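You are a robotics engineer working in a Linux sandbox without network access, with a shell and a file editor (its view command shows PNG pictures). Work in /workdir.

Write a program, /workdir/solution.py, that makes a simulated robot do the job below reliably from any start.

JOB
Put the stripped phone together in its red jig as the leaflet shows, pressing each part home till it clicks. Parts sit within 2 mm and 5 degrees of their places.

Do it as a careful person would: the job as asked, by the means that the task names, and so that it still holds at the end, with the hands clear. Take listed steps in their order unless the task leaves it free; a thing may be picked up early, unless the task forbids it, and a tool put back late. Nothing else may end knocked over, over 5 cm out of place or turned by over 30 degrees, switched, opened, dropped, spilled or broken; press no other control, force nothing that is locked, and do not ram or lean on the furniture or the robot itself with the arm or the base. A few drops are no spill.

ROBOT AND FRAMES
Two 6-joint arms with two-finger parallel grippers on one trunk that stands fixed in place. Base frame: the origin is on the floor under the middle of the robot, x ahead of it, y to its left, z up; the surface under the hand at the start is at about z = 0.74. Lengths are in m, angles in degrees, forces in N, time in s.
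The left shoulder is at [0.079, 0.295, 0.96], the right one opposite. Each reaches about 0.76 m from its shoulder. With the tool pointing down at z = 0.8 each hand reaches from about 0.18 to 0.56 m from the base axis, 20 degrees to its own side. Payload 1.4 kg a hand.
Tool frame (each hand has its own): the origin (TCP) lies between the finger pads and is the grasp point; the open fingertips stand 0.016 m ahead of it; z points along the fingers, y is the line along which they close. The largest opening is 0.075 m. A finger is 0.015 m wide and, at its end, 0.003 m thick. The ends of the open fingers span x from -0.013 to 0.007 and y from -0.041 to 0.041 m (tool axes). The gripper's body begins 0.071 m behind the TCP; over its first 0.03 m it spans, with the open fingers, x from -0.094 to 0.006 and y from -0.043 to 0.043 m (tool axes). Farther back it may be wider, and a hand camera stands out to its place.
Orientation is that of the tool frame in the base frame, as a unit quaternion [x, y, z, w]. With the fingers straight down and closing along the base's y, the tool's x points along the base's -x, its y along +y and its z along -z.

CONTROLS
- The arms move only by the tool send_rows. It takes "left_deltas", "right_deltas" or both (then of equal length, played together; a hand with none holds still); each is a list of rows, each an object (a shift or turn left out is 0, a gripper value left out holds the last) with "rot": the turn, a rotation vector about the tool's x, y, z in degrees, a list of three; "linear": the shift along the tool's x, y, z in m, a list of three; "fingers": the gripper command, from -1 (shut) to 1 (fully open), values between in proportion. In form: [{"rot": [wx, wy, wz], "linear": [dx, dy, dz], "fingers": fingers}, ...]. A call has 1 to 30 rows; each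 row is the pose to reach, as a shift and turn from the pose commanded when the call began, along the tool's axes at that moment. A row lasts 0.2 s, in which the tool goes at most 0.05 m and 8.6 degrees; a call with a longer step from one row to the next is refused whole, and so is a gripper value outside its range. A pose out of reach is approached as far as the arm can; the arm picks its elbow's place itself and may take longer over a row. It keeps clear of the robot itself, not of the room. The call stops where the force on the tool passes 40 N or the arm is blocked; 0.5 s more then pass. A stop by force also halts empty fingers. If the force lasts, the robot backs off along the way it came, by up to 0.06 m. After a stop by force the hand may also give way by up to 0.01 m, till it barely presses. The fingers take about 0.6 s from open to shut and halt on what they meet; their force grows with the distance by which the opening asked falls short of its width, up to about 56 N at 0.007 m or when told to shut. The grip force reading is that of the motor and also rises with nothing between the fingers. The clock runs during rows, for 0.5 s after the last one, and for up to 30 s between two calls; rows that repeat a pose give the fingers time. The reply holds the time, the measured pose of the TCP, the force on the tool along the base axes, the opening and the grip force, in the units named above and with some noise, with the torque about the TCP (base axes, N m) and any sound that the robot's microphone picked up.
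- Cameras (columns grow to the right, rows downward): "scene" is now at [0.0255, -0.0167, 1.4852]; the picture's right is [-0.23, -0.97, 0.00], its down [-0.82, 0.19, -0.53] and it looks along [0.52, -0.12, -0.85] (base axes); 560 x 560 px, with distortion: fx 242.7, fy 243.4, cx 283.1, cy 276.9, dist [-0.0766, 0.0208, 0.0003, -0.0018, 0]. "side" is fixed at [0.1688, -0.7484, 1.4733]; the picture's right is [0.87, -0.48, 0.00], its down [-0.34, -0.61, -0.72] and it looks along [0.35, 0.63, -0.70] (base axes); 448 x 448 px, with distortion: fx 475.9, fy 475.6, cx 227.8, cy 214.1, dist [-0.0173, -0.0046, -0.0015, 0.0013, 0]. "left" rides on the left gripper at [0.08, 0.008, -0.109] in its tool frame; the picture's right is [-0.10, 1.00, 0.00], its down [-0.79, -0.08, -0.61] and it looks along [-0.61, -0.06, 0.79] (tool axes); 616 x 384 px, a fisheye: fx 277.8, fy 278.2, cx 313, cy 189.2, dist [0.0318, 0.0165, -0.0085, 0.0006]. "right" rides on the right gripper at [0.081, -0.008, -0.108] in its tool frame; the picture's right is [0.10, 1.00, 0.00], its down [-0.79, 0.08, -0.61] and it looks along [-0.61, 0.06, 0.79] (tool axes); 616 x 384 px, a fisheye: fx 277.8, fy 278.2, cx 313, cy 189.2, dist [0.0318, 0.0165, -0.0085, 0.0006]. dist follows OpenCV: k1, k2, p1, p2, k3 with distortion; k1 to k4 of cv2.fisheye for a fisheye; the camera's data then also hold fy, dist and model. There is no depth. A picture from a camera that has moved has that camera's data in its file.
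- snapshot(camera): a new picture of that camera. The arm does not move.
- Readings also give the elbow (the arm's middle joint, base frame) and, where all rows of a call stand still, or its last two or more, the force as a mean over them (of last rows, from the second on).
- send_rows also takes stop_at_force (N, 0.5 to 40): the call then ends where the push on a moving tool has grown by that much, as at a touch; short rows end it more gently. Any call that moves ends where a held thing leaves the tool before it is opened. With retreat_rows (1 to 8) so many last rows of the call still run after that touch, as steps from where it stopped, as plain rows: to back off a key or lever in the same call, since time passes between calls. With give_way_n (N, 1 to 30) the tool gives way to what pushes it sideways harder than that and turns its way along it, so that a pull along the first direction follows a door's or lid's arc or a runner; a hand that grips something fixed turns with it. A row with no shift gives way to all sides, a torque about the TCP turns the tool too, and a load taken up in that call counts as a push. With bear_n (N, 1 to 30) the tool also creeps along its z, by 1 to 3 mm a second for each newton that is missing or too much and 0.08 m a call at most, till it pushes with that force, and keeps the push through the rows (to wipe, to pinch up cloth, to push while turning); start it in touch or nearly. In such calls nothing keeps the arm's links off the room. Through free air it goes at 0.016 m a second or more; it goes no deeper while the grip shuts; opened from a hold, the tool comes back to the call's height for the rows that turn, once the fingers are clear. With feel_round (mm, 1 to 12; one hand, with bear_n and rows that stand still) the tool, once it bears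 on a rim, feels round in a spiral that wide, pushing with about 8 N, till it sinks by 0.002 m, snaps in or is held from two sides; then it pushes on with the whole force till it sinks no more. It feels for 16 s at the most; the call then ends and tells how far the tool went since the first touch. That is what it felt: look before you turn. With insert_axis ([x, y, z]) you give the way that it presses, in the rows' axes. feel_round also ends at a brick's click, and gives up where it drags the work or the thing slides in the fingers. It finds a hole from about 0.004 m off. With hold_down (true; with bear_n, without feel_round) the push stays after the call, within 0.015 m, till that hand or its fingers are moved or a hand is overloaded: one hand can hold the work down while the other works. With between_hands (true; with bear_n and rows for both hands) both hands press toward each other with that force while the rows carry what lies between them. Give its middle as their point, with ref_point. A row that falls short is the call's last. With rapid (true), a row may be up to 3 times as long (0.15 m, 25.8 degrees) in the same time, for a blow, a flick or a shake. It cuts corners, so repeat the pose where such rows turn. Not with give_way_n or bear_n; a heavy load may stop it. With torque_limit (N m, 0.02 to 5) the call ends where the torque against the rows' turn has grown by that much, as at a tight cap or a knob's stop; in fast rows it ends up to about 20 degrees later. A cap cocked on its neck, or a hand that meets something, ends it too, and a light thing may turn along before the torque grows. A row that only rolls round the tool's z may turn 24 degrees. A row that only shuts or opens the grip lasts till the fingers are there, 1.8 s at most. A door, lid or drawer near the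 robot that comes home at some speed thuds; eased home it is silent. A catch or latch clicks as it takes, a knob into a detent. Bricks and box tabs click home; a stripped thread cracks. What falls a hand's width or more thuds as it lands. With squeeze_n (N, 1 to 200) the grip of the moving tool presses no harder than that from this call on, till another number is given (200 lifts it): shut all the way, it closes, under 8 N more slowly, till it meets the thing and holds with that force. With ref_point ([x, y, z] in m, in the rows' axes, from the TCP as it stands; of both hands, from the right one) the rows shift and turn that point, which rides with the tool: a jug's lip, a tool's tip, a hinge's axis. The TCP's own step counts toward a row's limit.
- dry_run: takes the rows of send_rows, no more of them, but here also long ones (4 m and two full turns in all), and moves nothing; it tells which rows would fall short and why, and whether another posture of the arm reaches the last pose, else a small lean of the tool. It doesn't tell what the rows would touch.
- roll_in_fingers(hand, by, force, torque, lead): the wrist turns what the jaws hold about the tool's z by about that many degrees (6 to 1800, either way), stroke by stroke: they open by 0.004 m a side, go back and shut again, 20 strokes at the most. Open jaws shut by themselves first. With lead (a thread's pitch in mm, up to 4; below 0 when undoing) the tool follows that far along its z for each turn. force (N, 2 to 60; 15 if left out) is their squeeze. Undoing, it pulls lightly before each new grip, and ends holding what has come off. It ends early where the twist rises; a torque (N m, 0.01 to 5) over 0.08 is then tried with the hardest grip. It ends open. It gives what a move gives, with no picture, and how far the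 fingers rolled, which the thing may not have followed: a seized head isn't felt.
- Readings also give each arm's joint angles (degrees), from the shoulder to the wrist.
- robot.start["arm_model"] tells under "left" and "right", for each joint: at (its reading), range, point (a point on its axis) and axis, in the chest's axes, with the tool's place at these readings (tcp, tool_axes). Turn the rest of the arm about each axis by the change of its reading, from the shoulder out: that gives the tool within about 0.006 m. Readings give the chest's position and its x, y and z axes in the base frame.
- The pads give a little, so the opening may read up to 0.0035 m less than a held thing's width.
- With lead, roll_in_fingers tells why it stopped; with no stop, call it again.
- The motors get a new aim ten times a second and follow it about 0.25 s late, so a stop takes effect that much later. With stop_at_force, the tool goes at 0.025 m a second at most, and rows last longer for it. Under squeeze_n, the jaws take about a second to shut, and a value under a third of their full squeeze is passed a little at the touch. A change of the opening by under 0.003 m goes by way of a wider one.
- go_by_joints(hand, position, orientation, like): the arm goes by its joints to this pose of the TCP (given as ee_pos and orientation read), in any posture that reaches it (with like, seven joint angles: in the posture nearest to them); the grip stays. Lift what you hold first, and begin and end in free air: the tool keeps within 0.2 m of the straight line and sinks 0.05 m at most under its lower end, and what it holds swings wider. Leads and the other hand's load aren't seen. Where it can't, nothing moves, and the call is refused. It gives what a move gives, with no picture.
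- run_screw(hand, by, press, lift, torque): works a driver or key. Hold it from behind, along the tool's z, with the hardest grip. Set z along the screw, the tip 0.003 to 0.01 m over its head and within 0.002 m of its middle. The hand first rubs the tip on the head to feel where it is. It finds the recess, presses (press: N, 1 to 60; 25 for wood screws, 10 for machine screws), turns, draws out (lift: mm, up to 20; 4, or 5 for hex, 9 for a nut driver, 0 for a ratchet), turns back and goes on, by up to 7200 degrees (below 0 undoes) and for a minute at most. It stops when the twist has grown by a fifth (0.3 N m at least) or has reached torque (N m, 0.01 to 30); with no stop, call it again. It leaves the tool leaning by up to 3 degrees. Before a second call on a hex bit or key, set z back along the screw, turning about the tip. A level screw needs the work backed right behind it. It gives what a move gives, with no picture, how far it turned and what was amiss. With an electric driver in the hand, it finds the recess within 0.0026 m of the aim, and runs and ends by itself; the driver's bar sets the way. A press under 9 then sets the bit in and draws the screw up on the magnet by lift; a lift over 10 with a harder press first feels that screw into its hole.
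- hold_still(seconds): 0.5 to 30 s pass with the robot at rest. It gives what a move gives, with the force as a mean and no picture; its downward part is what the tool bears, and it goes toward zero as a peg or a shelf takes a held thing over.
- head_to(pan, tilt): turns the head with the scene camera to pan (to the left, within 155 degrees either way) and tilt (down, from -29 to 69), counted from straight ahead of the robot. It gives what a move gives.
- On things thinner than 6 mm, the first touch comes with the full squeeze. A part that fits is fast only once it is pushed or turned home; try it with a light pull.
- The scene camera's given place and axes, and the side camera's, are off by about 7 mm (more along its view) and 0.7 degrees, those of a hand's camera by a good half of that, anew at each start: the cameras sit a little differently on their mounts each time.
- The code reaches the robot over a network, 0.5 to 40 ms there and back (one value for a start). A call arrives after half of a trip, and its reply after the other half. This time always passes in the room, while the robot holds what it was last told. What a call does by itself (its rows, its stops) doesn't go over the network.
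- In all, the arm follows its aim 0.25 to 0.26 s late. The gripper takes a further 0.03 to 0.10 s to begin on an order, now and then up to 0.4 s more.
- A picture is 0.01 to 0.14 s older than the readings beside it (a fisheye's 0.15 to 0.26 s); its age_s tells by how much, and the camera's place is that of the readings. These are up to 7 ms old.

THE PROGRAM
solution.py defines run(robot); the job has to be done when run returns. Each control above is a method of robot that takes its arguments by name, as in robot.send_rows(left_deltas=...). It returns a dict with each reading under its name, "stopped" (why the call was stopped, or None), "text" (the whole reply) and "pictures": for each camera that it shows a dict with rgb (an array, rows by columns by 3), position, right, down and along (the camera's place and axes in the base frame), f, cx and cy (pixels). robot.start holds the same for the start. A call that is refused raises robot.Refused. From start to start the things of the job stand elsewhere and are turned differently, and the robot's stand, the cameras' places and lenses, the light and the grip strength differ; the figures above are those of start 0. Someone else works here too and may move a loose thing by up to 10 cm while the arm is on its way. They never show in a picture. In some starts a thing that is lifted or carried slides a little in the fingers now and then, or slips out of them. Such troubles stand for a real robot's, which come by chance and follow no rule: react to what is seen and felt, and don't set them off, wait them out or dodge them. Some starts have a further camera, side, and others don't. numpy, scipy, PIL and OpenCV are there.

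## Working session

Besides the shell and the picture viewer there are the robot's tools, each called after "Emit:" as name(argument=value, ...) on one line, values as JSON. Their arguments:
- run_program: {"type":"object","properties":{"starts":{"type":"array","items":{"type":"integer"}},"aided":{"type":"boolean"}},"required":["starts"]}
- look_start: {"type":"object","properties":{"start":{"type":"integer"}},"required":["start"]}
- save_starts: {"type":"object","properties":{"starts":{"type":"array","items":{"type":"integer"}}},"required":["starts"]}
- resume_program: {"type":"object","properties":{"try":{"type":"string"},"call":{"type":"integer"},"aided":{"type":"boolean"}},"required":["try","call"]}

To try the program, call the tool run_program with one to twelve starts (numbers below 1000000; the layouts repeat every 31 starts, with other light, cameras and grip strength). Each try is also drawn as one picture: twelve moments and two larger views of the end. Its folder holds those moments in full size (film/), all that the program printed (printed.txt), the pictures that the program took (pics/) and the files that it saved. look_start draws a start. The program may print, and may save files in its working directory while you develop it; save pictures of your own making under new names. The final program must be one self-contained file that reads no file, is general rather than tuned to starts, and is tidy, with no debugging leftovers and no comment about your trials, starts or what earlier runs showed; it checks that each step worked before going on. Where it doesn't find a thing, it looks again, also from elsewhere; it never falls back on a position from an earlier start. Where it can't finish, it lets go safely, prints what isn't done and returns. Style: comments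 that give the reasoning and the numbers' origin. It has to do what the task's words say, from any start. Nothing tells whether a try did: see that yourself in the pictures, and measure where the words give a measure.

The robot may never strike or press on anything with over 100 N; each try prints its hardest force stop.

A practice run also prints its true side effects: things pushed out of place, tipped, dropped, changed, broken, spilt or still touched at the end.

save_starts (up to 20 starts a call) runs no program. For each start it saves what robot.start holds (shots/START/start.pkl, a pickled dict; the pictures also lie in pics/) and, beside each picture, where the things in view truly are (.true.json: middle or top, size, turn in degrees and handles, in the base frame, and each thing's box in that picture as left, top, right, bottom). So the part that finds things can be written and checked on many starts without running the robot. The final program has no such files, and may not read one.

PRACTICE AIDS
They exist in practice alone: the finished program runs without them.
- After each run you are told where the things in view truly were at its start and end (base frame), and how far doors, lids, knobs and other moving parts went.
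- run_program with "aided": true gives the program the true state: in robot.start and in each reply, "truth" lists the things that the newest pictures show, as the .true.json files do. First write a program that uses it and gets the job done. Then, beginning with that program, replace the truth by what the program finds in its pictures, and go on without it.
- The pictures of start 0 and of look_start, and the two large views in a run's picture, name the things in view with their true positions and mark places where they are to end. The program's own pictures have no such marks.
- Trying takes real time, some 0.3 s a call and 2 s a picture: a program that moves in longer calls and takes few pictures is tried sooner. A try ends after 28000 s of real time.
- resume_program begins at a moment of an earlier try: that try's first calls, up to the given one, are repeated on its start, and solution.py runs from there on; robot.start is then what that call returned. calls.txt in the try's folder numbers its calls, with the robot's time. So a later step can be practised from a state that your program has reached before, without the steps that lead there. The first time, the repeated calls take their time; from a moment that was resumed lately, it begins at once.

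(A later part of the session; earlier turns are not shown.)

```bash
cd /workdir; cat src/h_job.py
```

```text
# ---------------------------------------------------------------- the job

ASIDE = {"left": pose(upright(45), (215, 480, 950)), "right": pose(upright(-45), (215, -480, 950))}
WAITING = {"left": pose(upright(0), (330, 330, 835)), "right": pose(upright(0), (330, -330, 835))}
CARRY = 36.0
SQUEEZE = 20.0


def level(T, z):
    return flat(T[0, 3], T[1, 3], z, yaw_of(T))


def offset(P, S):
    """How far P lies from S along the axes of S, and how far it is turned."""
    return unstep(inv(S) @ P)[[0, 1, 5]]


def gap(plate, T, points):
    """How far the nearest of the points lies outside the plate at T; below 0 if inside."""
    return (abs(carry(inv(T), points)[..., :2]) - plate.size / 2).max(-1).min()


def rim(thing, T):
    return carry(T, along_edges(at_height(outline(*thing.size), 0), 12))


def rest_of(part):
    return LARGE if part in LARGE_PARTS or part is HANDLE else SMALL


class Job:
    def __init__(self, robot):
        self.robot, self.reckoning, self.sounds = robot, Reckoning(), []
        self.left, self.right = self.hands = [Hand(robot, name, self.reckoning, self.sounds) for name in FOOT]
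        self.lies = {}          # where the parts lie that have left their posts
        self.fitted = []
        self.heard = 0          # how many of the sounds came before the present part was taken up
        self.borrowed = None    # where the large rest stood before it was pulled nearer

    # ------------------------------------------------------------ what is where

    def place(self, plate):
        return self.reckoning.place(plate.name)

    def seat(self, part):
        return self.place(JIG) @ part.seat

    def where(self, part):
        return self.lies.get(part, self.place(rest_of(part)) @ part.slot)

    def clicks(self):
        """How many parts are home, going by the sounds."""
        return self.sounds.count("snap") - self.sounds.count("pop")

    def snapped(self):
        return self.sounds[self.heard:][-1:] == ["snap"]

    def settled(self, part, T):
        """The pose in which the part comes to lie if it is let go at T."""
        under = carry(T, at_height(outline(*(0.6 * part.size)), 0))
        heights = [0.0] + [p.top for p in (JIG, SMALL, LARGE) if gap(p, self.place(p), under) < 0]
        if gap(PANEL, self.place(JIG), under) < 0:
            heights.append(CHASSIS)
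        heights += [p.seat[2, 3] + p.top for p in self.fitted
                    if p is not FRAME and gap(p, self.seat(p), T[:3, 3]) < 0]
        if norm(offset(T, self.seat(part))[:2]) < 5:
            heights = [part.seat[2, 3] + part.proud]
        for other in ORDER:
            if gap(other, self.place(rest_of(other)) @ other.slot, T[:3, 3]) < -0.12 * other.size.min():
                heights.append(POSTS)
        return level(T, TABLE + max(heights))

    def as_now(self, plate):
        """The plate without the parts that have left it."""
        left = [p for p in ORDER if rest_of(p) is plate and (p not in self.lies or self.on_post(p))]
        return plate if plate is JIG else rest(plate.name, plate.size, left)

    def overview(self, plates):
        """Finds plates with the head camera, with the arms out of its way."""
        for hand in self.hands:
            hand.reset(ASIDE[hand.name])
        for pan in (None, 0, -25, 25):
            if pan is not None:
                self.robot.head_to(pan=pan, tilt=55)
            view = View(self.robot.snapshot(camera="scene")["pictures"]["scene"])
            bench = inv(view.told) @ flat(500, -150, TABLE)
            colour, free = view.from_above(bench, 170, 5)
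            view.grey = np.median(colour[free], 0)
            for plate in list(plates):
                if plate.name in self.reckoning.slot:
                    T, score = search(view, self.as_now(plate), inv(view.told) @ self.place(plate), 220, 40)
                else:
                    T, score = search(view, plate, bench, 450)
                note("overview", plate.name, (view.told @ T)[:2, 3], yaw_of(view.told @ T), score)
                if score > 0.4:
                    self.reckoning.put(plate.name, view.told @ T, (12, 2))
                    plates = [p for p in plates if p is not plate]
            if not plates:
                return
        raise Setback(f"the {plates[0].name} isn't to be seen")

    def approach(self, hand, plate):
        """Takes a closer look at a plate that the head camera has found to within 30 mm."""
        self.use(hand)
        hand.arrive(self.over(hand, self.place(plate)[:3, 3], 110), 110, opening=75)
        view = hand.look()
        # From afar, a plate's ends are hard to tell apart.
        T = inv(hand.camera()) @ self.place(plate)
        found = [search(view, self.as_now(plate), T @ flat(0, 0, 0, yaw), 55, 10) for yaw in (0, 90, 180, 270)]
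        best = np.argmax([score for _, score in found])
        note("turns", plate.name, np.array([score for _, score in found]), offset(found[best][0], T))
        if best:
            self.reckoning.put(plate.name, self.place(plate) @ flat(0, 0, 0, 90 * best), (12, 2))
        hand.sight(view, plate, found[best][0])
        hand.arrive(self.over(hand, self.place(plate)[:3, 3], 60), 60)
        if plate not in self.look(hand).plates:
            raise Setback(f"the {plate.name} isn't where it seemed")

    def survey(self):
        """Finds the plates, and lets each arm learn its errors from them."""
        self.reckoning.forget()
        self.overview([JIG, SMALL, LARGE])
        for hand, plate in ((self.left, SMALL), (self.right, LARGE), (self.right, JIG)):
            self.approach(hand, plate)
            if plate is not LARGE:
                # Between the jig and the small rest, both arms see both.
                hand.arrive(self.over(hand, (self.place(JIG) + self.place(SMALL))[:3, 3] / 2, 90), 60)
                self.look(hand)

    def find_again(self, plate):
        """Looks for a rest from afar and from close by; says whether it has been moved."""
        before = self.place(plate)
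        self.overview([plate])
        self.approach(self.left if plate is SMALL else self.right, plate)
        return abs(offset(self.place(plate), before)).max() > 12

    def over(self, hand, point, height):
        """A pose from which the hand's camera sees a point well: as far out as the arm allows."""
        out = point[:2] - FOOT[hand.name][:2]
        heading = np.arctan2(out[1], out[0]) / DEG
        far = np.clip(norm(out) + 30, 280, 440)
        R = upright(heading, np.clip((norm(out) - far) / 8, 0, 20))
        return tip_at(R, np.r_[FOOT[hand.name][:2] + out / norm(out) * far, TABLE + height])

    def look(self, hand, view=None):
        """A picture from the hand; the plates in it tell where the hand truly is."""
        view, tip = view or hand.look(), hand.tip()
        near = sorted((JIG, SMALL, LARGE), key=lambda p: gap(p, self.place(p), tip))
        view.plates = [p for p in near if gap(p, self.place(p), tip) < 70 + tip[2] - TABLE and hand.sight(view, p)]
        note("look", self.robot.n, hand.name, [p.name for p in view.plates], "innov", hand.tip() - tip)
        return view

    def locate(self, hand, view, part, half):
        """Finds the part near where it is thought to lie."""
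        camera, P = hand.camera(), self.where(part)
        T, score = search(view, part, inv(camera) @ P, half, 10 + half / 2)
        note("locate", part.name, round(score, 2), offset(camera @ T, P))
        # The farther from its expected place, the better the match has to be.
        if score < np.interp(norm(offset(camera @ T, P)[:2]), (3, 10), (0.22, 0.38)):
            raise Lost(f"the {part.name} isn't there")
        # The height that it is taken to lie at shifts it along the line of sight.
        top, z = carry(camera @ T, (0, 0, part.top)), self.settled(part, camera @ T)[2, 3]
        slide = (top - camera[:3, 3]) * (z - P[2, 3]) / (top[2] - camera[2, 3])
        T, _ = fit_faces(view, part.faces, part.paints, inv(camera) @ shifted(camera @ T, *slide),
                         [2, 2, 0.1, 0.2, 0.2, 4])
        self.lies[part] = level(camera @ T, z)
        note("   fit", offset(self.lies[part], P), z - TABLE, tr(self.robot, part, self))
        return self.lies[part]

    def hunt(self, part):
        """Looks for a part that has slipped, or been moved with or without its rest."""
        plate, P = rest_of(part), self.where(part)
        if gap(plate, self.place(plate), P[:3, 3]) < 0 and self.find_again(plate):
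            self.lies.pop(part, None)
            return
        best, most = None, 0.4
        for x, y in ((0, 0), (-90, 0), (80, 0), (0, 140), (0, -140), (-90, 140), (-90, -140)):
            spot = shifted(P, x, y)[:3, 3]
            hand = min(self.hands, key=lambda hand: norm(FOOT[hand.name] - spot))
            self.use(hand)
            hand.arrive(self.over(hand, spot, 70), 60, opening=75)
            view, camera = self.look(hand), hand.camera()
            for other in ORDER:
                if other is not part and (other not in self.fitted or other.radius < 15):
                    view.hide(carry(inv(camera) @ self.where(other), np.vstack(other.faces)), 1)
            T, score = search(view, part, inv(camera) @ flat(*spot[:2], TABLE + 6, yaw_of(P)), 130)
            note("hunt", (camera @ T)[:2, 3], yaw_of(camera @ T), score)
            if score > most:
                best, most = camera @ T, score
            if most > 0.62:
                break
        if best is not None:
            self.lies[part] = self.settled(part, best)

    # ------------------------------------------------------------ handling

    def use(self, hand):
        """Sends the other hand out of this one's way."""
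        for other in self.hands:
            if other is not hand:
                self.park(other)

    def park(self, hand):
        if norm((WAITING[hand.name] - hand.tool())[:3, 3]) > 30 and hand.tip()[2] < TABLE + 160:
            path = hand.rise(max(TABLE + 60 - hand.tip()[2], 1))
            hand.send(path + hand.swing(path[-1], hand.joints(WAITING[hand.name])))

    def choose(self, hand, part, across, poses, least=0, fit=lambda grip: True):
        """The most upright grip that the arm can take with the part at each of these poses."""
        def worth(grip):
            room = min(leeway(inverse(hand.name, grip.at(T, h))) for T in poses for h in (0, 25))
            return min(room, 16) - 0.2 * abs(grip.lean) - 0.1 * abs(grip.along) if room > least else -np.inf
        ranked = sorted(((worth(grip), grip) for grip in grips(part, across)), key=lambda pair: -pair[0])
        return next((grip for value, grip in ranked if value > -np.inf and fit(grip)), None)

    def sees_end(self, grip, height=4.0):
        """Whether one of the jig's ends is in sight with the part held over its seat."""
        view, hand = View(self.right.picture), self.right
        jig = hand.in_camera @ inv(grip.at(grip.part.seat, height))
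        hide_gripper(view, hand.in_camera, grip.width)
        view.hide(carry(jig @ shifted(grip.part.seat, z=height), np.vstack(grip.part.faces)), 2)
        points = [[(side * x, y, JIG.top) for side in (-1, 1) for y in range(-48, 49, 3)] for x in (86, 97)]
        return view.sample(view.project(carry(jig, points)))[1].all(0).sum() >= 8

    def seating_grip(self, part, *poses):
        return self.choose(self.right, part, part.across, [self.seat(part), *poses], fit=self.sees_end)

    def pick(self, hand, grip, least=0):
        """Takes the part from where it lies; says False if it lies too differently for this grip."""
        part, before, self.heard = grip.part, self.where(grip.part), len(self.sounds)
        in_phone = gap(PANEL, self.place(JIG), before[:3, 3]) < 0
        self.use(hand)
        hand.arrive(grip.at(before, 16), CARRY, opening=min(75, grip.width + (9 if in_phone else 16)))
        if gap(rest_of(part), self.place(rest_of(part)), before[:3, 3]) < 0:
            self.reckoning.loosen(rest_of(part).name)
        P = self.locate(hand, self.look(hand), part, 8 if in_phone else 25)
        if abs(offset(P, before)).max() > 12 or leeway(inverse(hand.name, grip.at(P))) < least - 4:
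            return False
        # On a post, and over the phone's pocket walls, the tips go by sight; elsewhere they go
        # down till they touch what the part lies on.
        tips = part.tips if self.on_post(part) else min(0.8, part.top - 1.1) if in_phone else 0.0
        touch = 0.0 if in_phone or self.on_post(part) else 2.0
        T = grip.at(P, tips)
        for k in range(10):
            hand.arrive(T, press=touch)
            miss = unstep(inv(T) @ hand.tool())
            note("pick miss", miss, hand.force)
            if norm(miss[:2]) < 1.6 + 0.1 * k and abs(miss[2]) < (0.4 if in_phone else 0.8) + 0.1 * k + touch:
                break
        # The full squeeze comes 7 mm short of the width; shutting farther would only make a miss worse.
        hand.grip(grip.width - 10, 7, press=touch, squeeze_n=SQUEEZE)
        note("closed", hand.opening, hand.reply[hand.name + "_grasp_force"], unstep(inv(T) @ hand.tool()))
        if not -3 < hand.opening - grip.width < 1.5:
            hand.grip(grip.width + 9, 3)
            raise Setback(f"the fingers missed the {part.name}")
        # The jaws have centred the part and turned it square to themselves.
        x, _, z = (flat(0, 0, 0, -grip.heading) @ inv(P) @ hand.tool() @ inv(grip.tool))[:3, 3]
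        hand.held = grip, inv(Grip(part, grip.heading, grip.lean, grip.along + x).at(np.eye(4), 0 if touch else z))
        return True

    def on_post(self, part):
        P = self.where(part)
        return abs(P[2, 3] - TABLE - POSTS) < 0.1 and gap(JIG, self.place(JIG), P[:3, 3]) > 0

    def check_hold(self, hand):
        grip, _ = hand.held
        if abs(hand.opening - grip.width) > 3.5:
            raise Setback(f"the {grip.part.name} slipped")

    def let_go(self, hand, room, press=0.0):
        grip, held = hand.held
        self.lies[grip.part], hand.held = self.settled(grip.part, hand.tool() @ held), None
        hand.grip(min(75, grip.width + room), 2, press=press)

    def set_down(self, hand):
        """Lays the held part on the bare bench, where and how the right hand can best take it."""
        grip, held = hand.held
        second = self.seating_grip(grip.part)
        nearest = -75 if hand is self.left else -200    # the left arm must stay clear of the right

        def worth(T):
            clear = min(gap(p, self.place(p), T[:3, 3]) for p in (JIG, SMALL, LARGE)) - grip.part.radius
            room = min(leeway(inverse(hand.name, T @ inv(held))), leeway(inverse("right", second.at(T))))
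            return (min(clear, 45) + 2 * min(room, 20) - 0.05 * abs(wrap(yaw_of(T) + second.heading))
                    - 0.03 * norm(T[:3, 3] - self.place(JIG)[:3, 3]))
        spot = max((flat(x, y, TABLE, yaw) for x in (310, 340, 370) for y in range(nearest, 101, 25)
                    for yaw in range(-180, 180, 15)), key=worth)
        note("spot", spot[:2, 3], yaw_of(spot), worth(spot), second)
        low = min(0.0, carry(inv(held), TIP_END)[2])
        hand.arrive(shifted(spot, z=-low) @ inv(held), CARRY, press=2)
        self.check_hold(hand)
        self.let_go(hand, 14, press=1)

    def hover(self, part, tips):
        """How high over its seat a part, with the tips so far under it, is clear of rims and neighbours."""
        tops = [p.seat[2, 3] + p.height for p in self.fitted if gap(part, part.seat, rim(p, p.seat)) < 4]
        return max(part.proud + 2, max(tops + [CHASSIS + 0.8]) + 1.2 + max(tips, 0) - part.seat[2, 3])

    def measure_hold(self, view, grip, held):
        """The held part's pose in the tool's frame. It may have slid along the jaws, but hardly else."""
        part, T = grip.part, self.right.in_camera @ held
        along = np.array([1.0, 0.0] if grip.heading % 180 == 0 else [0.0, 1.0])
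        found, score = search(view, part, T, 0.6 + 12 * along, 0)
        note("held search", score, offset(found, T))
        if score < 0.2:
            raise Setback(f"the {part.name} doesn't sit right in the fingers")
        # The outline tells much about a large part, but a small one's is mixed up with shadows.
        free = (part.radius / 55) ** 2
        spread = np.r_[0.15 + free * along, 0.15 + free / 2, 0.15 + free * along[::-1], 0.5]
        T, spread = fit_faces(view, part.faces, part.paints, T @ flat(*along * offset(found, T)[:2], 0), spread)
        note("in hand", unstep(inv(self.right.in_camera @ held) @ T), spread, self.right.opening)
        return inv(self.right.in_camera) @ T

    def lay_in(self):
        """Brings the part in the right hand over its seat, and lets it go just above."""
        hand = self.right
        grip, as_taken = hand.held
        part, held = grip.part, as_taken
        height = self.hover(part, -carry(inv(held), TIP_END)[2])

        def near(within):
            miss = unstep(inv(self.seat(part)) @ hand.tool() @ held)
            note("   miss", miss, hand.force, tr(self.robot, part, self) if within == 0.9 + 0.1 * look else "")
            return (norm(miss[:2]) + abs(miss[5]) * DEG * part.radius / 2 < within
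                    and abs(miss[2] - height) < 2 * within and not hand.touches())
        hand.arrive(shifted(self.seat(part), z=height + 3) @ inv(held), CARRY)
        # Should the part snap in while it is held, lifting it would pull the phone out of the jig.
        for look in range(5):
            if self.snapped():
                break
            self.check_hold(hand)
            view = hand.look()
            held = self.measure_hold(view, grip, as_taken)
            hand.held = grip, held
            view.hide(carry(hand.in_camera @ held, np.vstack(part.faces)), 2)
            if JIG not in self.look(hand, view).plates:
                raise Setback("the jig isn't in sight")
            if near(0.9 + 0.1 * look):
                break
            # Friction allows no small corrections, so the hand comes down afresh till it is near enough.
            for k in range(12):
                hand.arrive(shifted(self.seat(part), z=height) @ inv(held))
                if self.snapped() or near(0.65 + 0.05 * k):
                    break
                height += 0.3 * hand.touches()
            hand.relax()
        self.let_go(hand, 7)
        note("opened", unstep(inv(self.seat(part)) @ hand.tool() @ held))
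        hand.send(hand.rise(10, 2))
        return grip

    def stance(self, grip):
        """Tool axes for pressing. Leaning tips would tip a small part, so the hand stands as upright
        as it can; with the wrist rolled sideways it reaches 50 mm farther."""
        point = shifted(self.seat(grip.part) @ grip.part.push, z=25)[:3, 3]
        out = point - FOOT["right"]
        heading = np.arctan2(out[1], out[0]) / DEG
        own = wrap(yaw_of(self.seat(grip.part)) + grip.heading - heading)
        for lean, roll in product(range(40), (own, np.copysign(95, own))):
            R = upright(heading, lean) @ turn(2, -roll)
            if leeway(inverse("right", tip_at(R, point))) > 10:
                return R
        raise Setback(f"the {grip.part.name}'s seat is out of reach")

    def inspect(self, grip):
        """A picture of the part at its seat, from the stance in which it is pressed."""
        point = carry(self.seat(grip.part), (0, 0, grip.part.height + 10))
        self.right.arrive(tip_at(self.stance(grip), point), CHASSIS + 10, opening=min(75, grip.width + 12))
        return self.look(self.right)

    def press(self, grip):
        """Presses on the part with the shut fingertips, harder and harder, till something clicks."""
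        hand, part, heard = self.right, grip.part, len(self.sounds)
        top = part.top if part.radius > 10 else part.height
        T = tip_at(self.stance(grip), carry(self.where(part) @ part.push, (0, 0, top)))
        hand.arrive(shifted(T, z=8), opening=0)
        if part.push[0, 3]:
            self.look(hand)
        hand.arrive(T, press=2)
        note("touch", (hand.tool() - T)[:3, 3], hand.force, "lean", round(np.arccos(-T[2, 2]) / DEG))
        # A part that lies right goes in with 2 to 4 N, a large one with up to 9 N.
        for last, force in ((2, 4), (4, 6), (6, 9), (9, 13))[:2 if part.radius < 20 else 4]:
            if "snap" in self.sounds[heard:]:
                break
            hand.send([hand.q + hand.lag + hand.load((0, 0, -f)) for f in np.linspace(last, force, 3)[1:]])
            note("press", force, (hand.tool() - T)[:3, 3], hand.force)
        hand.send(hand.rise(15, 3))

    def pull(self, plate, target):
        """Slides the large rest over the bench by the post that the battery has left free."""
        hand = self.right
        grip = self.choose(hand, HANDLE, "xy", [T @ HANDLE.slot for T in (self.place(plate), target)])
        if grip is None:
            raise Setback(f"the {plate.name} is out of reach")
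        self.use(hand)
        hand.arrive(grip.at(self.where(HANDLE), 16), CARRY, opening=grip.width + 20)
        self.reckoning.loosen(plate.name)
        if plate not in self.look(hand).plates:
            self.find_again(plate)
            return
        start = self.place(plate)
        hand.arrive(grip.at(self.where(HANDLE), HANDLE.tips))
        hand.grip(0, 7, squeeze_n=40)
        note("handle", grip, hand.opening)
        if abs(hand.opening - grip.width) < 4:
            hold, way = inv(start) @ hand.tool(), unstep(inv(start) @ target)
            path = [hand.joints(start @ step(t * way) @ hold) for t in np.linspace(0, 1, int(norm(way) / 5) + 3)]
            lead = hand.STICK * np.clip(np.gradient(path, axis=0) / 0.15, -1, 1)
            try:
                hand.send(list(path + 0.6 * lead + hand.load((0, 0, -2))) + path[-1:])
            finally:
                self.reckoning.put(plate.name, hand.tool() @ inv(hold), (8, 3))
            note("pulled", offset(self.place(plate), target), hand.force, hand.opening)
        hand.grip(grip.width + 16, 3)
        hand.arrive(grip.at(self.where(HANDLE), 40))
        self.look(hand)
        note("rest at", offset(self.place(plate), target))

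    def bring_nearer(self, part):
        """Pulls the large rest just so far that all that is left on it is within reach."""
        start = self.place(LARGE)
        if rest_of(part) is not LARGE or part is BATTERY or not self.on_post(part):
            raise Lost(f"the {part.name} is out of reach")

        def will_do(T):
            swept = np.vstack([rim(LARGE, start @ step(t * unstep(inv(start) @ T))) for t in (0.25, 0.5, 1)])
            clear = min(15, gap(JIG, self.place(JIG), rim(LARGE, start)))
            return (norm((T @ PANEL.slot)[:2, 3] - FOOT["right"][:2]) < 505
                    and gap(JIG, self.place(JIG), swept) >= clear
                    and gap(LARGE, T, rim(JIG, self.place(JIG))) > 0)
        moves = sorted(((x, y, yaw) for x in range(0, -241, -10) for y in range(-60, 61, 20)
                        for yaw in (0, -10, 10, -20, 20)), key=lambda m: norm(m))
        for x, y, yaw in moves:
            T = shifted(start, x, y) @ flat(0, 0, 0, yaw)
            if will_do(T) and self.seating_grip(part, T @ part.slot):
                note("pull by", x, y, yaw)
                self.borrowed = start if self.borrowed is None else self.borrowed
                self.lies.pop(part, None)
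                return self.pull(LARGE, T)
        raise Setback(f"the {part.name} is out of reach")

    # ------------------------------------------------------------ the steps

    def take_to_seat(self, part):
        """Brings the part one stage nearer to its seat; gives the grip once it has been laid in."""
        P = self.where(part)
        grip = self.seating_grip(part, P)
        note("stage", part.name, P[:3, 3], yaw_of(P), grip)
        # The small parts are taken flush with the tips, as only the bench allows.
        if grip and (part in LARGE_PARTS or not self.on_post(part)):
            return self.lay_in() if self.pick(self.right, grip) else None
        if part not in (FRAME, PANEL) or not self.on_post(part):
            for least, hand in product((0, -25), sorted(self.hands, key=lambda h: norm(FOOT[h.name] - P[:3, 3]))):
                grip = self.choose(hand, part, "y" if part.size[0] > 70 else "xy", [P], least)
                note("relay", hand.name, grip)
                if grip:
                    return self.set_down(hand) if self.pick(hand, grip, least) else None
        return self.bring_nearer(part)

    def miss(self, part, view):
        """How far the part's farthest corner lies from its place."""
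        miss = offset(self.locate(self.right, view, part, 6), self.seat(part))
        note("lies", miss)
        return norm(miss[:2]) + abs(miss[2]) * DEG * part.radius / 2

    def press_home(self, grip):
        """Presses the laid-in part till it clicks; says whether it has."""
        # A gentle press does no harm, so the first is tried even if the part seems rather far off.
        for within in (3.0, 1.6):
            if self.snapped():
                break
            if self.miss(grip.part, self.inspect(grip)) > within:
                return False
            self.press(grip)
        note("HOME?", self.sounds[self.heard:], tr(self.robot, grip.part, self))
        return "snap" in self.sounds[self.heard:]

    def mend(self):
        """A pop tells that a part has come out, but not which: those on top are pressed again."""
        last = self.fitted[-1]
        on_top = [p for i, p in enumerate(self.fitted)
                  if all(gap(q, q.seat, (p.seat @ p.push)[:3, 3]) > 0 for q in self.fitted[i + 1:])]
        for part in sorted(on_top, key=lambda p: (p is last, gap(last, last.seat, rim(p, p.seat)))):
            if self.clicks() >= len(self.fitted):
                return
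            note("mend", part.name)
            grip = self.seating_grip(part)
            if self.miss(part, self.inspect(grip)) > 4:
                self.fitted.remove(part)
                return
            self.lies[part] = self.seat(part)
            self.press(grip)

    def recover(self):
        """After a setback: whatever is still held is laid down, and the hands go clear."""
        for hand in self.hands:
            if hand.held and (self.snapped() or abs(hand.opening - hand.held[0].width) > 3.5):
                self.let_go(hand, 10)
            if hand.stopped:
                hand.start_afresh()
            if hand.held:
                self.set_down(hand)

    def fit(self, part):
        """Takes the part a stage farther; says whether it is home."""
        try:
            grip = self.seating_grip(part) if self.snapped() else self.take_to_seat(part)
            if not (grip and self.press_home(grip)):
                return False
        except Lost:
            self.hunt(part)
            raise
        self.lies[part] = self.seat(part)
        self.fitted = [p for p in ORDER if p is part or p in self.fitted]
        return True

    def put_rest_back(self):
        if self.borrowed is None or abs(offset(self.place(LARGE), self.borrowed)).max() < 20:
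            return True
        self.pull(LARGE, self.borrowed)
        return False

    def leave(self):
        for hand in self.hands:
            self.park(hand)

    def attempt(self, tries, action, *things):
        """Repeats an action as long as it meets a setback or says False; says whether it got through."""
        for _ in range(tries):
            try:
                self.recover()
                if action(*things) is not False:
                    return True
            except (Setback, self.robot.Refused) as trouble:
                print(f"Setback: {trouble}.")
        return False

    def to_do(self):
        return [part for part in ORDER if part not in self.fitted]

    def assemble(self):
        # Each part covers or holds earlier ones, so work ends at the first that won't go in.
        for _ in range(len(ORDER) + 5):
            self.heard = len(self.sounds)
            note("=====", [p.name for p in self.to_do()[:1]], self.robot.n, self.robot.last["clock"], self.clicks())
            if not self.to_do() or not self.attempt(14, self.fit, self.to_do()[0]):
                return
            self.attempt(2, self.mend)


def run(robot):
    job = Job(robot)
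    if job.attempt(3, job.survey):
        job.assemble()
    if not job.attempt(5, job.put_rest_back):
        print("Not done: the large rest isn't back in its place.")
    if not job.attempt(3, job.leave):
        print("Not done: the hands aren't clear.")
    if job.to_do():
        print("Not fitted:", ", ".join(part.name for part in job.to_do()))
    elif job.clicks() < len(ORDER):
        print("Not sure: a part popped out and wasn't heard to go home again.")
    else:
        print("All parts have clicked home.")
```

```bash
cd /workdir; cat src/a_geo.py src/b_view.py src/c_fingers.py
```

```text
import re
from itertools import product

import cv2
import numpy as np
from scipy.ndimage import gaussian_filter1d
from scipy.spatial.transform import Rotation
from scipy.special import ndtr

# ---------------------------------------------------------------- geometry

TABLE = 740.0                       # height of the bench, from the task sheet
DOWN = np.diag([-1.0, 1.0, -1.0])   # tool axes with the fingers straight down
DEG = np.pi / 180
norm = np.linalg.norm


def turn(axis, angle):
    """Rotation about base axis 0, 1 or 2."""
    c, s = np.cos(angle * DEG), np.sin(angle * DEG)
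    i, j = (axis + 1) % 3, (axis + 2) % 3
    R = np.eye(3)
    R[i, i], R[i, j], R[j, i], R[j, j] = c, -s, s, c
    return R


def pose(R=None, p=(0, 0, 0)):
    T = np.eye(4)
    if R is not None:
        T[:3, :3] = R
    T[:3, 3] = p
    return T


def flat(x, y, z, yaw=0.0):
    """Pose of something that lies level."""
    return pose(turn(2, yaw), (x, y, z))


def inv(T):
    return pose(T[:3, :3].T, -T[:3, :3].T @ T[:3, 3])


def carry(T, points):
    return np.asarray(points, float) @ T[:3, :3].T + T[:3, 3]


def step(x):
    """Pose from a shift and a rotation vector."""
    return pose(Rotation.from_rotvec(np.asarray(x[3:], float) * DEG).as_matrix(), x[:3])


def unstep(T):
    return np.r_[T[:3, 3], Rotation.from_matrix(T[:3, :3]).as_rotvec() / DEG]


def shifted(T, x=0.0, y=0.0, z=0.0):
    return pose(p=(x, y, z)) @ T


def yaw_of(T):
    return np.arctan2(T[1, 0], T[0, 0]) / DEG


def wrap(angle, period=360.0):
    return (angle + period / 2) % period - period / 2


def slopes(f, x, h=1e-3):
    """Jacobian of f at x by forward differences."""
    f0 = f(x)
    return np.stack([(f(x + h * e) - f0) / h for e in np.eye(len(x))], -1)


def outline(a, b, r=0.0, x=0.0, y=0.0):
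    """Corners of an a by b rectangle round (x, y), rounded with radius r."""
    n = 5 if r else 1
    t = (np.arange(4)[:, None] + (np.arange(n) + 0.5) / n).ravel() * np.pi / 2
    d = np.c_[np.cos(t), np.sin(t)]
    return np.sign(d) * (a / 2 - r, b / 2 - r) + 1.008 * r * d + (x, y)


def at_height(xy, *heights):
    return np.vstack([np.c_[xy, np.full(len(xy), float(z))] for z in heights])


# ---------------------------------------------------------------- pictures

class View:
    """One picture and its lens."""
    ray_tables = {}

    def __init__(self, picture):
        self.rgb = cv2.GaussianBlur(picture["rgb"].astype(np.float32), (0, 0), 0.5)
        self.focal = np.array([picture["f"], picture.get("fy", picture["f"])])
        self.centre = np.array([picture["cx"], picture["cy"]])
        self.dist = list(picture.get("dist", [0.0] * 5))
        self.fisheye = picture.get("model") == "fisheye"
        u, _, v = np.linalg.svd(np.c_[picture["right"], picture["down"], picture["along"]])
        self.told = pose(u @ v, 1000 * np.array(picture["position"]))
        self.grey = np.full(3, 140.0)
        self.free = np.ones(self.rgb.shape[:2], np.float32)
        if self.fisheye:
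            # The lens goes dark beyond about 65 degrees from its axis.
            self.free[self.rays()[..., 2] < np.cos(63 * DEG)] = 0

    def project(self, P):
        k = self.dist
        if self.fisheye:
            r = np.hypot(P[..., 0], P[..., 1]) + 1e-9
            t = np.minimum(np.arctan2(r, P[..., 2]), 1.5)
            xy = P[..., :2] * (t * np.polyval(k[::-1] + [1], t * t) / r)[..., None]
        else:
            a, b = (P[..., i] / np.maximum(P[..., 2], 1.0) for i in (0, 1))
            r2 = np.minimum(a * a + b * b, 4.0)
            s = 1 + r2 * (k[0] + r2 * (k[1] + r2 * k[4]))
            xy = np.stack([a * s + 2 * k[2] * a * b + k[3] * (r2 + 2 * a * a),
                           b * s + 2 * k[3] * a * b + k[2] * (r2 + 2 * b * b)], -1)
        return xy * self.focal + self.centre

    def rays(self):
        """Unit ray of each pixel of a fisheye."""
        key = (*self.focal, *self.centre, *self.dist)
        if key not in View.ray_tables:
            h, w = self.rgb.shape[:2]
            xy = (np.dstack(np.meshgrid(np.arange(w), np.arange(h))) - self.centre) / self.focal
            t = d = norm(xy, axis=-1) + 1e-9
            for _ in range(10):
                t = d / np.polyval(self.dist[::-1] + [1], t * t)
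            View.ray_tables[key] = np.dstack([xy * (np.sin(t) / d)[..., None], np.cos(t)])
        return View.ray_tables[key]

    def sample(self, uv):
        """Colours at a two-dimensional array of pixels, and which of them are in sight."""
        u, v = uv[..., 0].astype(np.float32), uv[..., 1].astype(np.float32)
        return (cv2.remap(self.rgb, u, v, cv2.INTER_LINEAR),
                cv2.remap(self.free, u, v, cv2.INTER_LINEAR) > 0.99)

    def from_above(self, T, half, pitch):
        """The plane z = 0 of frame T (in the camera's frame) as a map with rows along y."""
        n = 2 * int(half / pitch) + 1
        x, y = np.meshgrid(*[(np.arange(2 * n) - n + 0.5) * pitch / 2] * 2)
        colour, free = self.sample(self.project(carry(T, np.dstack([x, y, 0 * x]))))
        return (cv2.resize(colour, (n, n), interpolation=cv2.INTER_AREA),
                free.reshape(n, 2, n, 2).all((1, 3)))

    def hide(self, points, margin):
        """Leave out what a convex body (camera's frame) covers."""
        cover = np.zeros(self.free.shape, np.uint8)
        ring = np.round(16 * self.project(along_edges(silhouette(points), 8))).astype(np.int32)
        cv2.fillPoly(cover, [ring], 1, shift=4)
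        cv2.polylines(cover, [ring], True, 1, 2 * margin, shift=4)
        self.free = self.free * (1 - cover)


def silhouette(points):
    """The corners, in order, on the outline of a convex body as seen from the origin."""
    mid = points.mean(0) / norm(points.mean(0))
    across = np.cross(mid, np.eye(3)[np.argmin(abs(mid))])
    plane = points @ np.c_[across, np.cross(mid, across)] / np.maximum(points @ mid, 1.0)[:, None]
    return points[cv2.convexHull(plane.astype(np.float32), returnPoints=False)[:, 0]]


def along_edges(corners, n):
    t = np.arange(n)[None, :, None] / n
    return (corners[:, None] * (1 - t) + np.roll(corners, -1, 0)[:, None] * t).reshape(-1, 3)


def outside_by(rays, points):
    """Angle by which each ray misses a convex body; the nearest edge's normal and distance."""
    a = silhouette(points)
    edge = np.roll(a, -1, 0) - a
    n = np.cross(a, edge)
    size = norm(n, axis=1) + 1e-12
    n /= (size * -np.sign(np.sum(n @ a.mean(0))))[:, None]
    miss = rays @ n.T
    k = miss.argmax(-1)
    depth = size[k] / (norm(np.cross(rays, edge[k]), axis=-1) + 1e-9)
    return np.take_along_axis(miss, k[..., None], -1)[..., 0], n[k], depth


class Match:
    """Compares a picture with convex faces that are painted one over the other.

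    Light, gloss and background are hardly known, so the picture is cut into small tiles, and
    within each tile every face may take nearly whatever colour suits best. What counts then is
    where the blurred borders between the faces lie.
    """
    TILE = 10

    def __init__(self, view, faces, T, blur):
        self.faces, self.blur = faces, blur / view.focal[0]
        rings = [along_edges(silhouette(carry(T, f)), 8 + int(np.ptp(f) / 2)) for f in faces]
        uv = view.project(np.vstack(rings))
        h, w = view.free.shape
        uv = uv[(uv > 0).all(1) & (uv < (w - 1, h - 1)).all(1)].astype(int)
        uv = uv[view.free[uv[:, 1], uv[:, 0]] > 0]
        corner = np.unique(uv // self.TILE, axis=0) * self.TILE
        # The tiles overlap, so that a border near a tile's rim still has both its sides.
        v, u = np.mgrid[-2:self.TILE + 2, -2:self.TILE + 2].reshape(2, -1)
        u, v = np.clip(corner[:, :1] + u, 0, w - 1), np.clip(corner[:, 1:] + v, 0, h - 1)
        self.rays, self.colour = view.rays()[v, u], view.rgb[v, u].astype(float)
        near = np.min([abs(outside_by(self.rays, carry(T, f))[0]) for f in faces], 0)
        self.use = view.free[v, u] * (near < (2 * blur + 1.5) / view.focal[0])

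    def compare(self, T, usual, trust):
        """Residuals, their slopes for a step of T, and each face's area and colour in each tile.

        The background comes first, then the faces. Their usual colours count like so many
        pixels as trust says.
        """
        cover, slope = np.zeros(self.use.shape), np.zeros(self.use.shape + (6,))
        covers, changes = [cover], []
        for face in self.faces[::-1]:
            miss, n, depth = outside_by(self.rays, carry(T, face))
            own = ndtr(-miss / self.blur)
            rate = np.exp(-0.5 * (miss / self.blur) ** 2) / (2.507 * self.blur * depth)
            lever = (self.rays * depth[..., None] - T[:3, 3]) @ T[:3, :3]
            n = n @ T[:3, :3]
            moved = rate[..., None] * np.concatenate([n, np.cross(lever, n) * DEG], -1)
            slope = np.where((own > cover)[..., None], moved, slope)
            cover = np.maximum(own, cover)
            covers.append(cover)
            changes.append(slope)
        use = self.use[..., None]
        share = np.diff(np.stack(covers + [np.ones_like(cover)], -1), axis=-1)[..., ::-1] * use
        across = share.transpose(0, 2, 1)
        solve = np.linalg.solve(across @ share + np.diag(trust), across)
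        rest = self.colour * use - share @ usual
        colours = usual + solve @ rest
        J = np.einsum("tpkd,tkc->tpcd", np.stack(changes[::-1], 2), np.diff(colours, axis=1),
                      optimize=True).reshape(self.use.shape + (18,)) * use
        J = (J - share @ (solve @ J)).reshape(self.use.shape + (3, 6))
        return self.colour * use - share @ colours, J, share.sum(1), colours


def fit_faces(view, faces, paints, T0, spread, blurs=(2.0, 1.3, 0.9)):
    """Pose of the faces in the camera's frame, near T0 within the given spreads, and its spreads.

    Paints are in per cent of the bench's grey; None stands for a face of unknown colour.
    """
    prior = np.diag(1 / np.square(spread))
    paints = [None] + list(paints)
    trust = np.array([0.02 if paint is None else 1.5 for paint in paints])
    usual = told = np.array([paint or (70, 70, 70) for paint in paints]) * view.grey / 100
    T, H = T0, prior
    for blur in blurs:
        match = Match(view, faces, T, blur)
        for _ in range(5 if match.use.any() else 0):
            r, J, area, colours = match.compare(T, usual, trust)
            usual = (np.einsum("tk,tkc->kc", area, colours) + 10 * told) / (area.sum(0) + 10)[:, None]
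            # A tile weighs by how well it fits; its errors go together over some 24 numbers.
            noise = np.sqrt(24 * (np.square(r).sum((1, 2)) / (3 * match.use.sum(1) + 1) + 6))
            J = (J / noise[:, None, None, None]).reshape(-1, 6)
            H = J.T @ J + prior
            x = np.linalg.solve(H, J.T @ (r / noise[:, None, None]).ravel() - prior @ unstep(inv(T0) @ T))
            T = T @ step(x)
            if norm(x[:3]) < 0.03 * blur and norm(x[3:]) < 0.1 * blur:
                break
    return T, np.sqrt(np.diag(np.linalg.inv(H)))


def vivid(colour):
    """Colours, given as shares of the bench's grey, with their tint stressed and black lifted."""
    mean = colour.mean(-1, keepdims=True)
    return (mean + 2 * (colour - mean) + 0.1).astype(np.float32)


def search(view, thing, T, reach, turns=180.0):
    """Where the thing's top view fits best, within reach (mm, or a pair) and turns (degrees) of T.

    Gives the pose (camera's frame) and a score from 0 to 1 for colours and edges together.
    """
    half = np.max(reach)
    pitch = max(0.5, thing.radius / 40, half / 150) / (1 if turns else 2)
    n = int(thing.radius / pitch) + 3
    top = T @ pose(p=(0, 0, thing.top))
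    colour, free = view.from_above(top, half + (n + 1) * pitch, pitch)
    soft = cv2.GaussianBlur(np.log(colour / view.grey + 0.25), (0, 0), 0.8)
    gx, gy = (cv2.Sobel(soft, -1, *d) / 8 for d in ((1, 0), (0, 1)))
    free = cv2.erode(free.astype(np.float32), np.ones((3, 3)))
    # Edge directions with their angle doubled, so that it doesn't matter which side is lighter.
    edge = np.square(gx + 1j * gy).sum(-1) * free / ((gx * gx + gy * gy).sum(-1) + 0.002)
    edge = np.dstack([edge.real, edge.imag])
    colour = vivid(colour / view.grey) * free[..., None]
    power = np.square(colour).sum(-1)
    paints = vivid(np.array([(0, 0, 0)] + [piece.paint or (0, 0, 0) for piece in thing.pieces]) / 100)
    painted = np.array([False] + [piece.paint is not None for piece in thing.pieces])
    eye = inv(top)[:3, 3]
    blur = max(0.5, 1.1 * norm(eye) / view.focal[0] / pitch)

    def correlate(image, kernel):
        return cv2.matchTemplate(image.astype(np.float32), kernel.astype(np.float32), cv2.TM_CCORR)
    turns, best = min(turns, thing.symmetry / 2), (T, 0.0)
    count = int(np.ceil(turns * DEG * thing.radius / pitch / 1.5))
    for yaw in np.linspace(-turns, turns, 2 * count + 1):
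        label, lines = np.zeros((2 * n + 1, 2 * n + 1), np.uint8), np.zeros((2 * n + 1, 2 * n + 1), complex)
        for k, piece in enumerate(thing.pieces):
            ring = piece.outline @ turn(2, yaw)[:2, :2].T - eye[:2] / eye[2] * (piece.high - thing.top)
            ring = ring / pitch + n
            cv2.fillPoly(label, [np.round(16 * ring).astype(np.int32)], k + 1, shift=4)
            for a, b in zip(ring, np.roll(ring, -1, 0)):
                u, v = np.round(np.linspace(a, b, int(norm(b - a)) + 2)).astype(int).T
                lines[v, u] = -(complex(*(b - a)) / (norm(b - a) + 1e-9)) ** 2
        known = cv2.GaussianBlur(1.0 * painted[label], (0, 0), blur) + 1e-6
        model = cv2.GaussianBlur(paints[label] * painted[label, None], (0, 0), blur) / known[..., None]
        # Small pieces count nearly like large ones; where unknown colours bleed in, little counts.
        weight = known ** 4 * painted[label] / np.sqrt(np.bincount(label.ravel())[label] + 20)
        own = weight * np.square(model).sum(-1)
        both, full = correlate(colour, model * weight[..., None]), correlate(free, own) + 1e-6
        # The hand's shadow takes up to half of the light.
        shade = np.clip(both / full, 0.45, 1.4)
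        misfit = (correlate(power, weight) / full - 2 * shade * both / full) / shade ** 2 + 1
        edges = correlate(edge, np.dstack([lines.real, lines.imag]))
        # What is hidden doesn't count, unless it is most of the thing.
        edges = edges / np.maximum(correlate(free, abs(lines)), 0.4 * abs(lines).sum())
        score = (np.exp(-0.5 * np.maximum(misfit, 0) / 0.35 ** 2) * np.sqrt(np.maximum(edges, 0))
                 * np.minimum(full / (0.5 * own.sum()), 1))
        xy = (np.indices(score.shape)[::-1].reshape(2, -1).T - len(score) // 2) * pitch
        score = score.ravel() * (abs(xy) <= reach).all(1)
        if score.max() > best[1]:
            best = T @ flat(*xy[score.argmax()], 0, yaw), float(score.max())
    return best


# ---------------------------------------------------------------- the gripper in its camera

# Sections of a finger in the tool's frame, measured from its outline in the hand camera:
# (z, x of the camera's side, x of the far side, thickness).
TIP = [(16.0, 6.2, -4.3, 2.7), (-4.0, 6.7, -24.0, 6.0)]
SHANK = [(-4.0, 6.7, -24.0, 6.0), (-40.0, 7.0, -61.0, 20.0), (-58.0, 7.0, -75.0, 23.0)]
TIP_END = np.array([1.0, 0.0, 16.0])


def fingers(sections, opening):
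    return [np.array([(x, side * (opening / 2 + 0.28 + t), z)
                      for z, near, far, thick in sections for x in (near, far) for t in (0, thick)])
            for side in (-1, 1)]


def hide_gripper(view, tool, opening):
    for body, margin in ((TIP, 2), (SHANK, 3)):
        for finger in fingers(body, opening):
            view.hide(carry(tool, finger), margin)
    for width, z in ((opening + 50, -62), (110, -69)):
        view.hide(carry(tool, at_height(outline(101, width, x=-43), z, -90)), 3)


def find_fingertips(view, tool, opening):
    """The tool's frame in the camera's, from the dark open fingertips; None if they don't show."""
    light = np.log(view.rgb.sum(-1) + 30)
    tips = fingers(TIP, opening)
    corners = np.array([(6.2, side * (opening / 2 + 1.5), 16.0) for side in (-1, 1)])
    seen = []
    for tip, corner in zip(tips, corners):
        # The mount's error moves a tip by up to 25 pixels.
        u, v = np.round(view.project(carry(tool, corner))).astype(int)
        shape = 1.0 * (outside_by(view.rays()[v - 8:v + 19, u - 16:u + 17], carry(tool, tip))[0] > 0)
        score = cv2.matchTemplate(light[v - 38:v + 49, u - 46:u + 47], shape.astype(np.float32),
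                                  cv2.TM_CCOEFF_NORMED)
        _, best, _, (du, dv) = cv2.minMaxLoc(score)
        if best < 0.7:
            return None
        seen += [u + du - 30, v + dv - 30]

    def where(x):
        return view.project(carry(tool, corners + x)).ravel()
    shift = np.linalg.lstsq(slopes(where, np.zeros(3)), seen - where(np.zeros(3)), rcond=None)[0]
    tool = tool @ pose(p=shift)
    whole = view.free.copy()
    for finger in fingers([(z + 3, near, far, thick + 12) for z, near, far, thick in SHANK], opening - 12):
        view.hide(carry(tool, finger), 1)
    tool, spread = fit_faces(view, tips, [None, None], tool, [5, 5, 5, 0.3, 0.1, 0.3])
    view.free = whole
    return tool if spread[:3].max() < 0.5 else None
```

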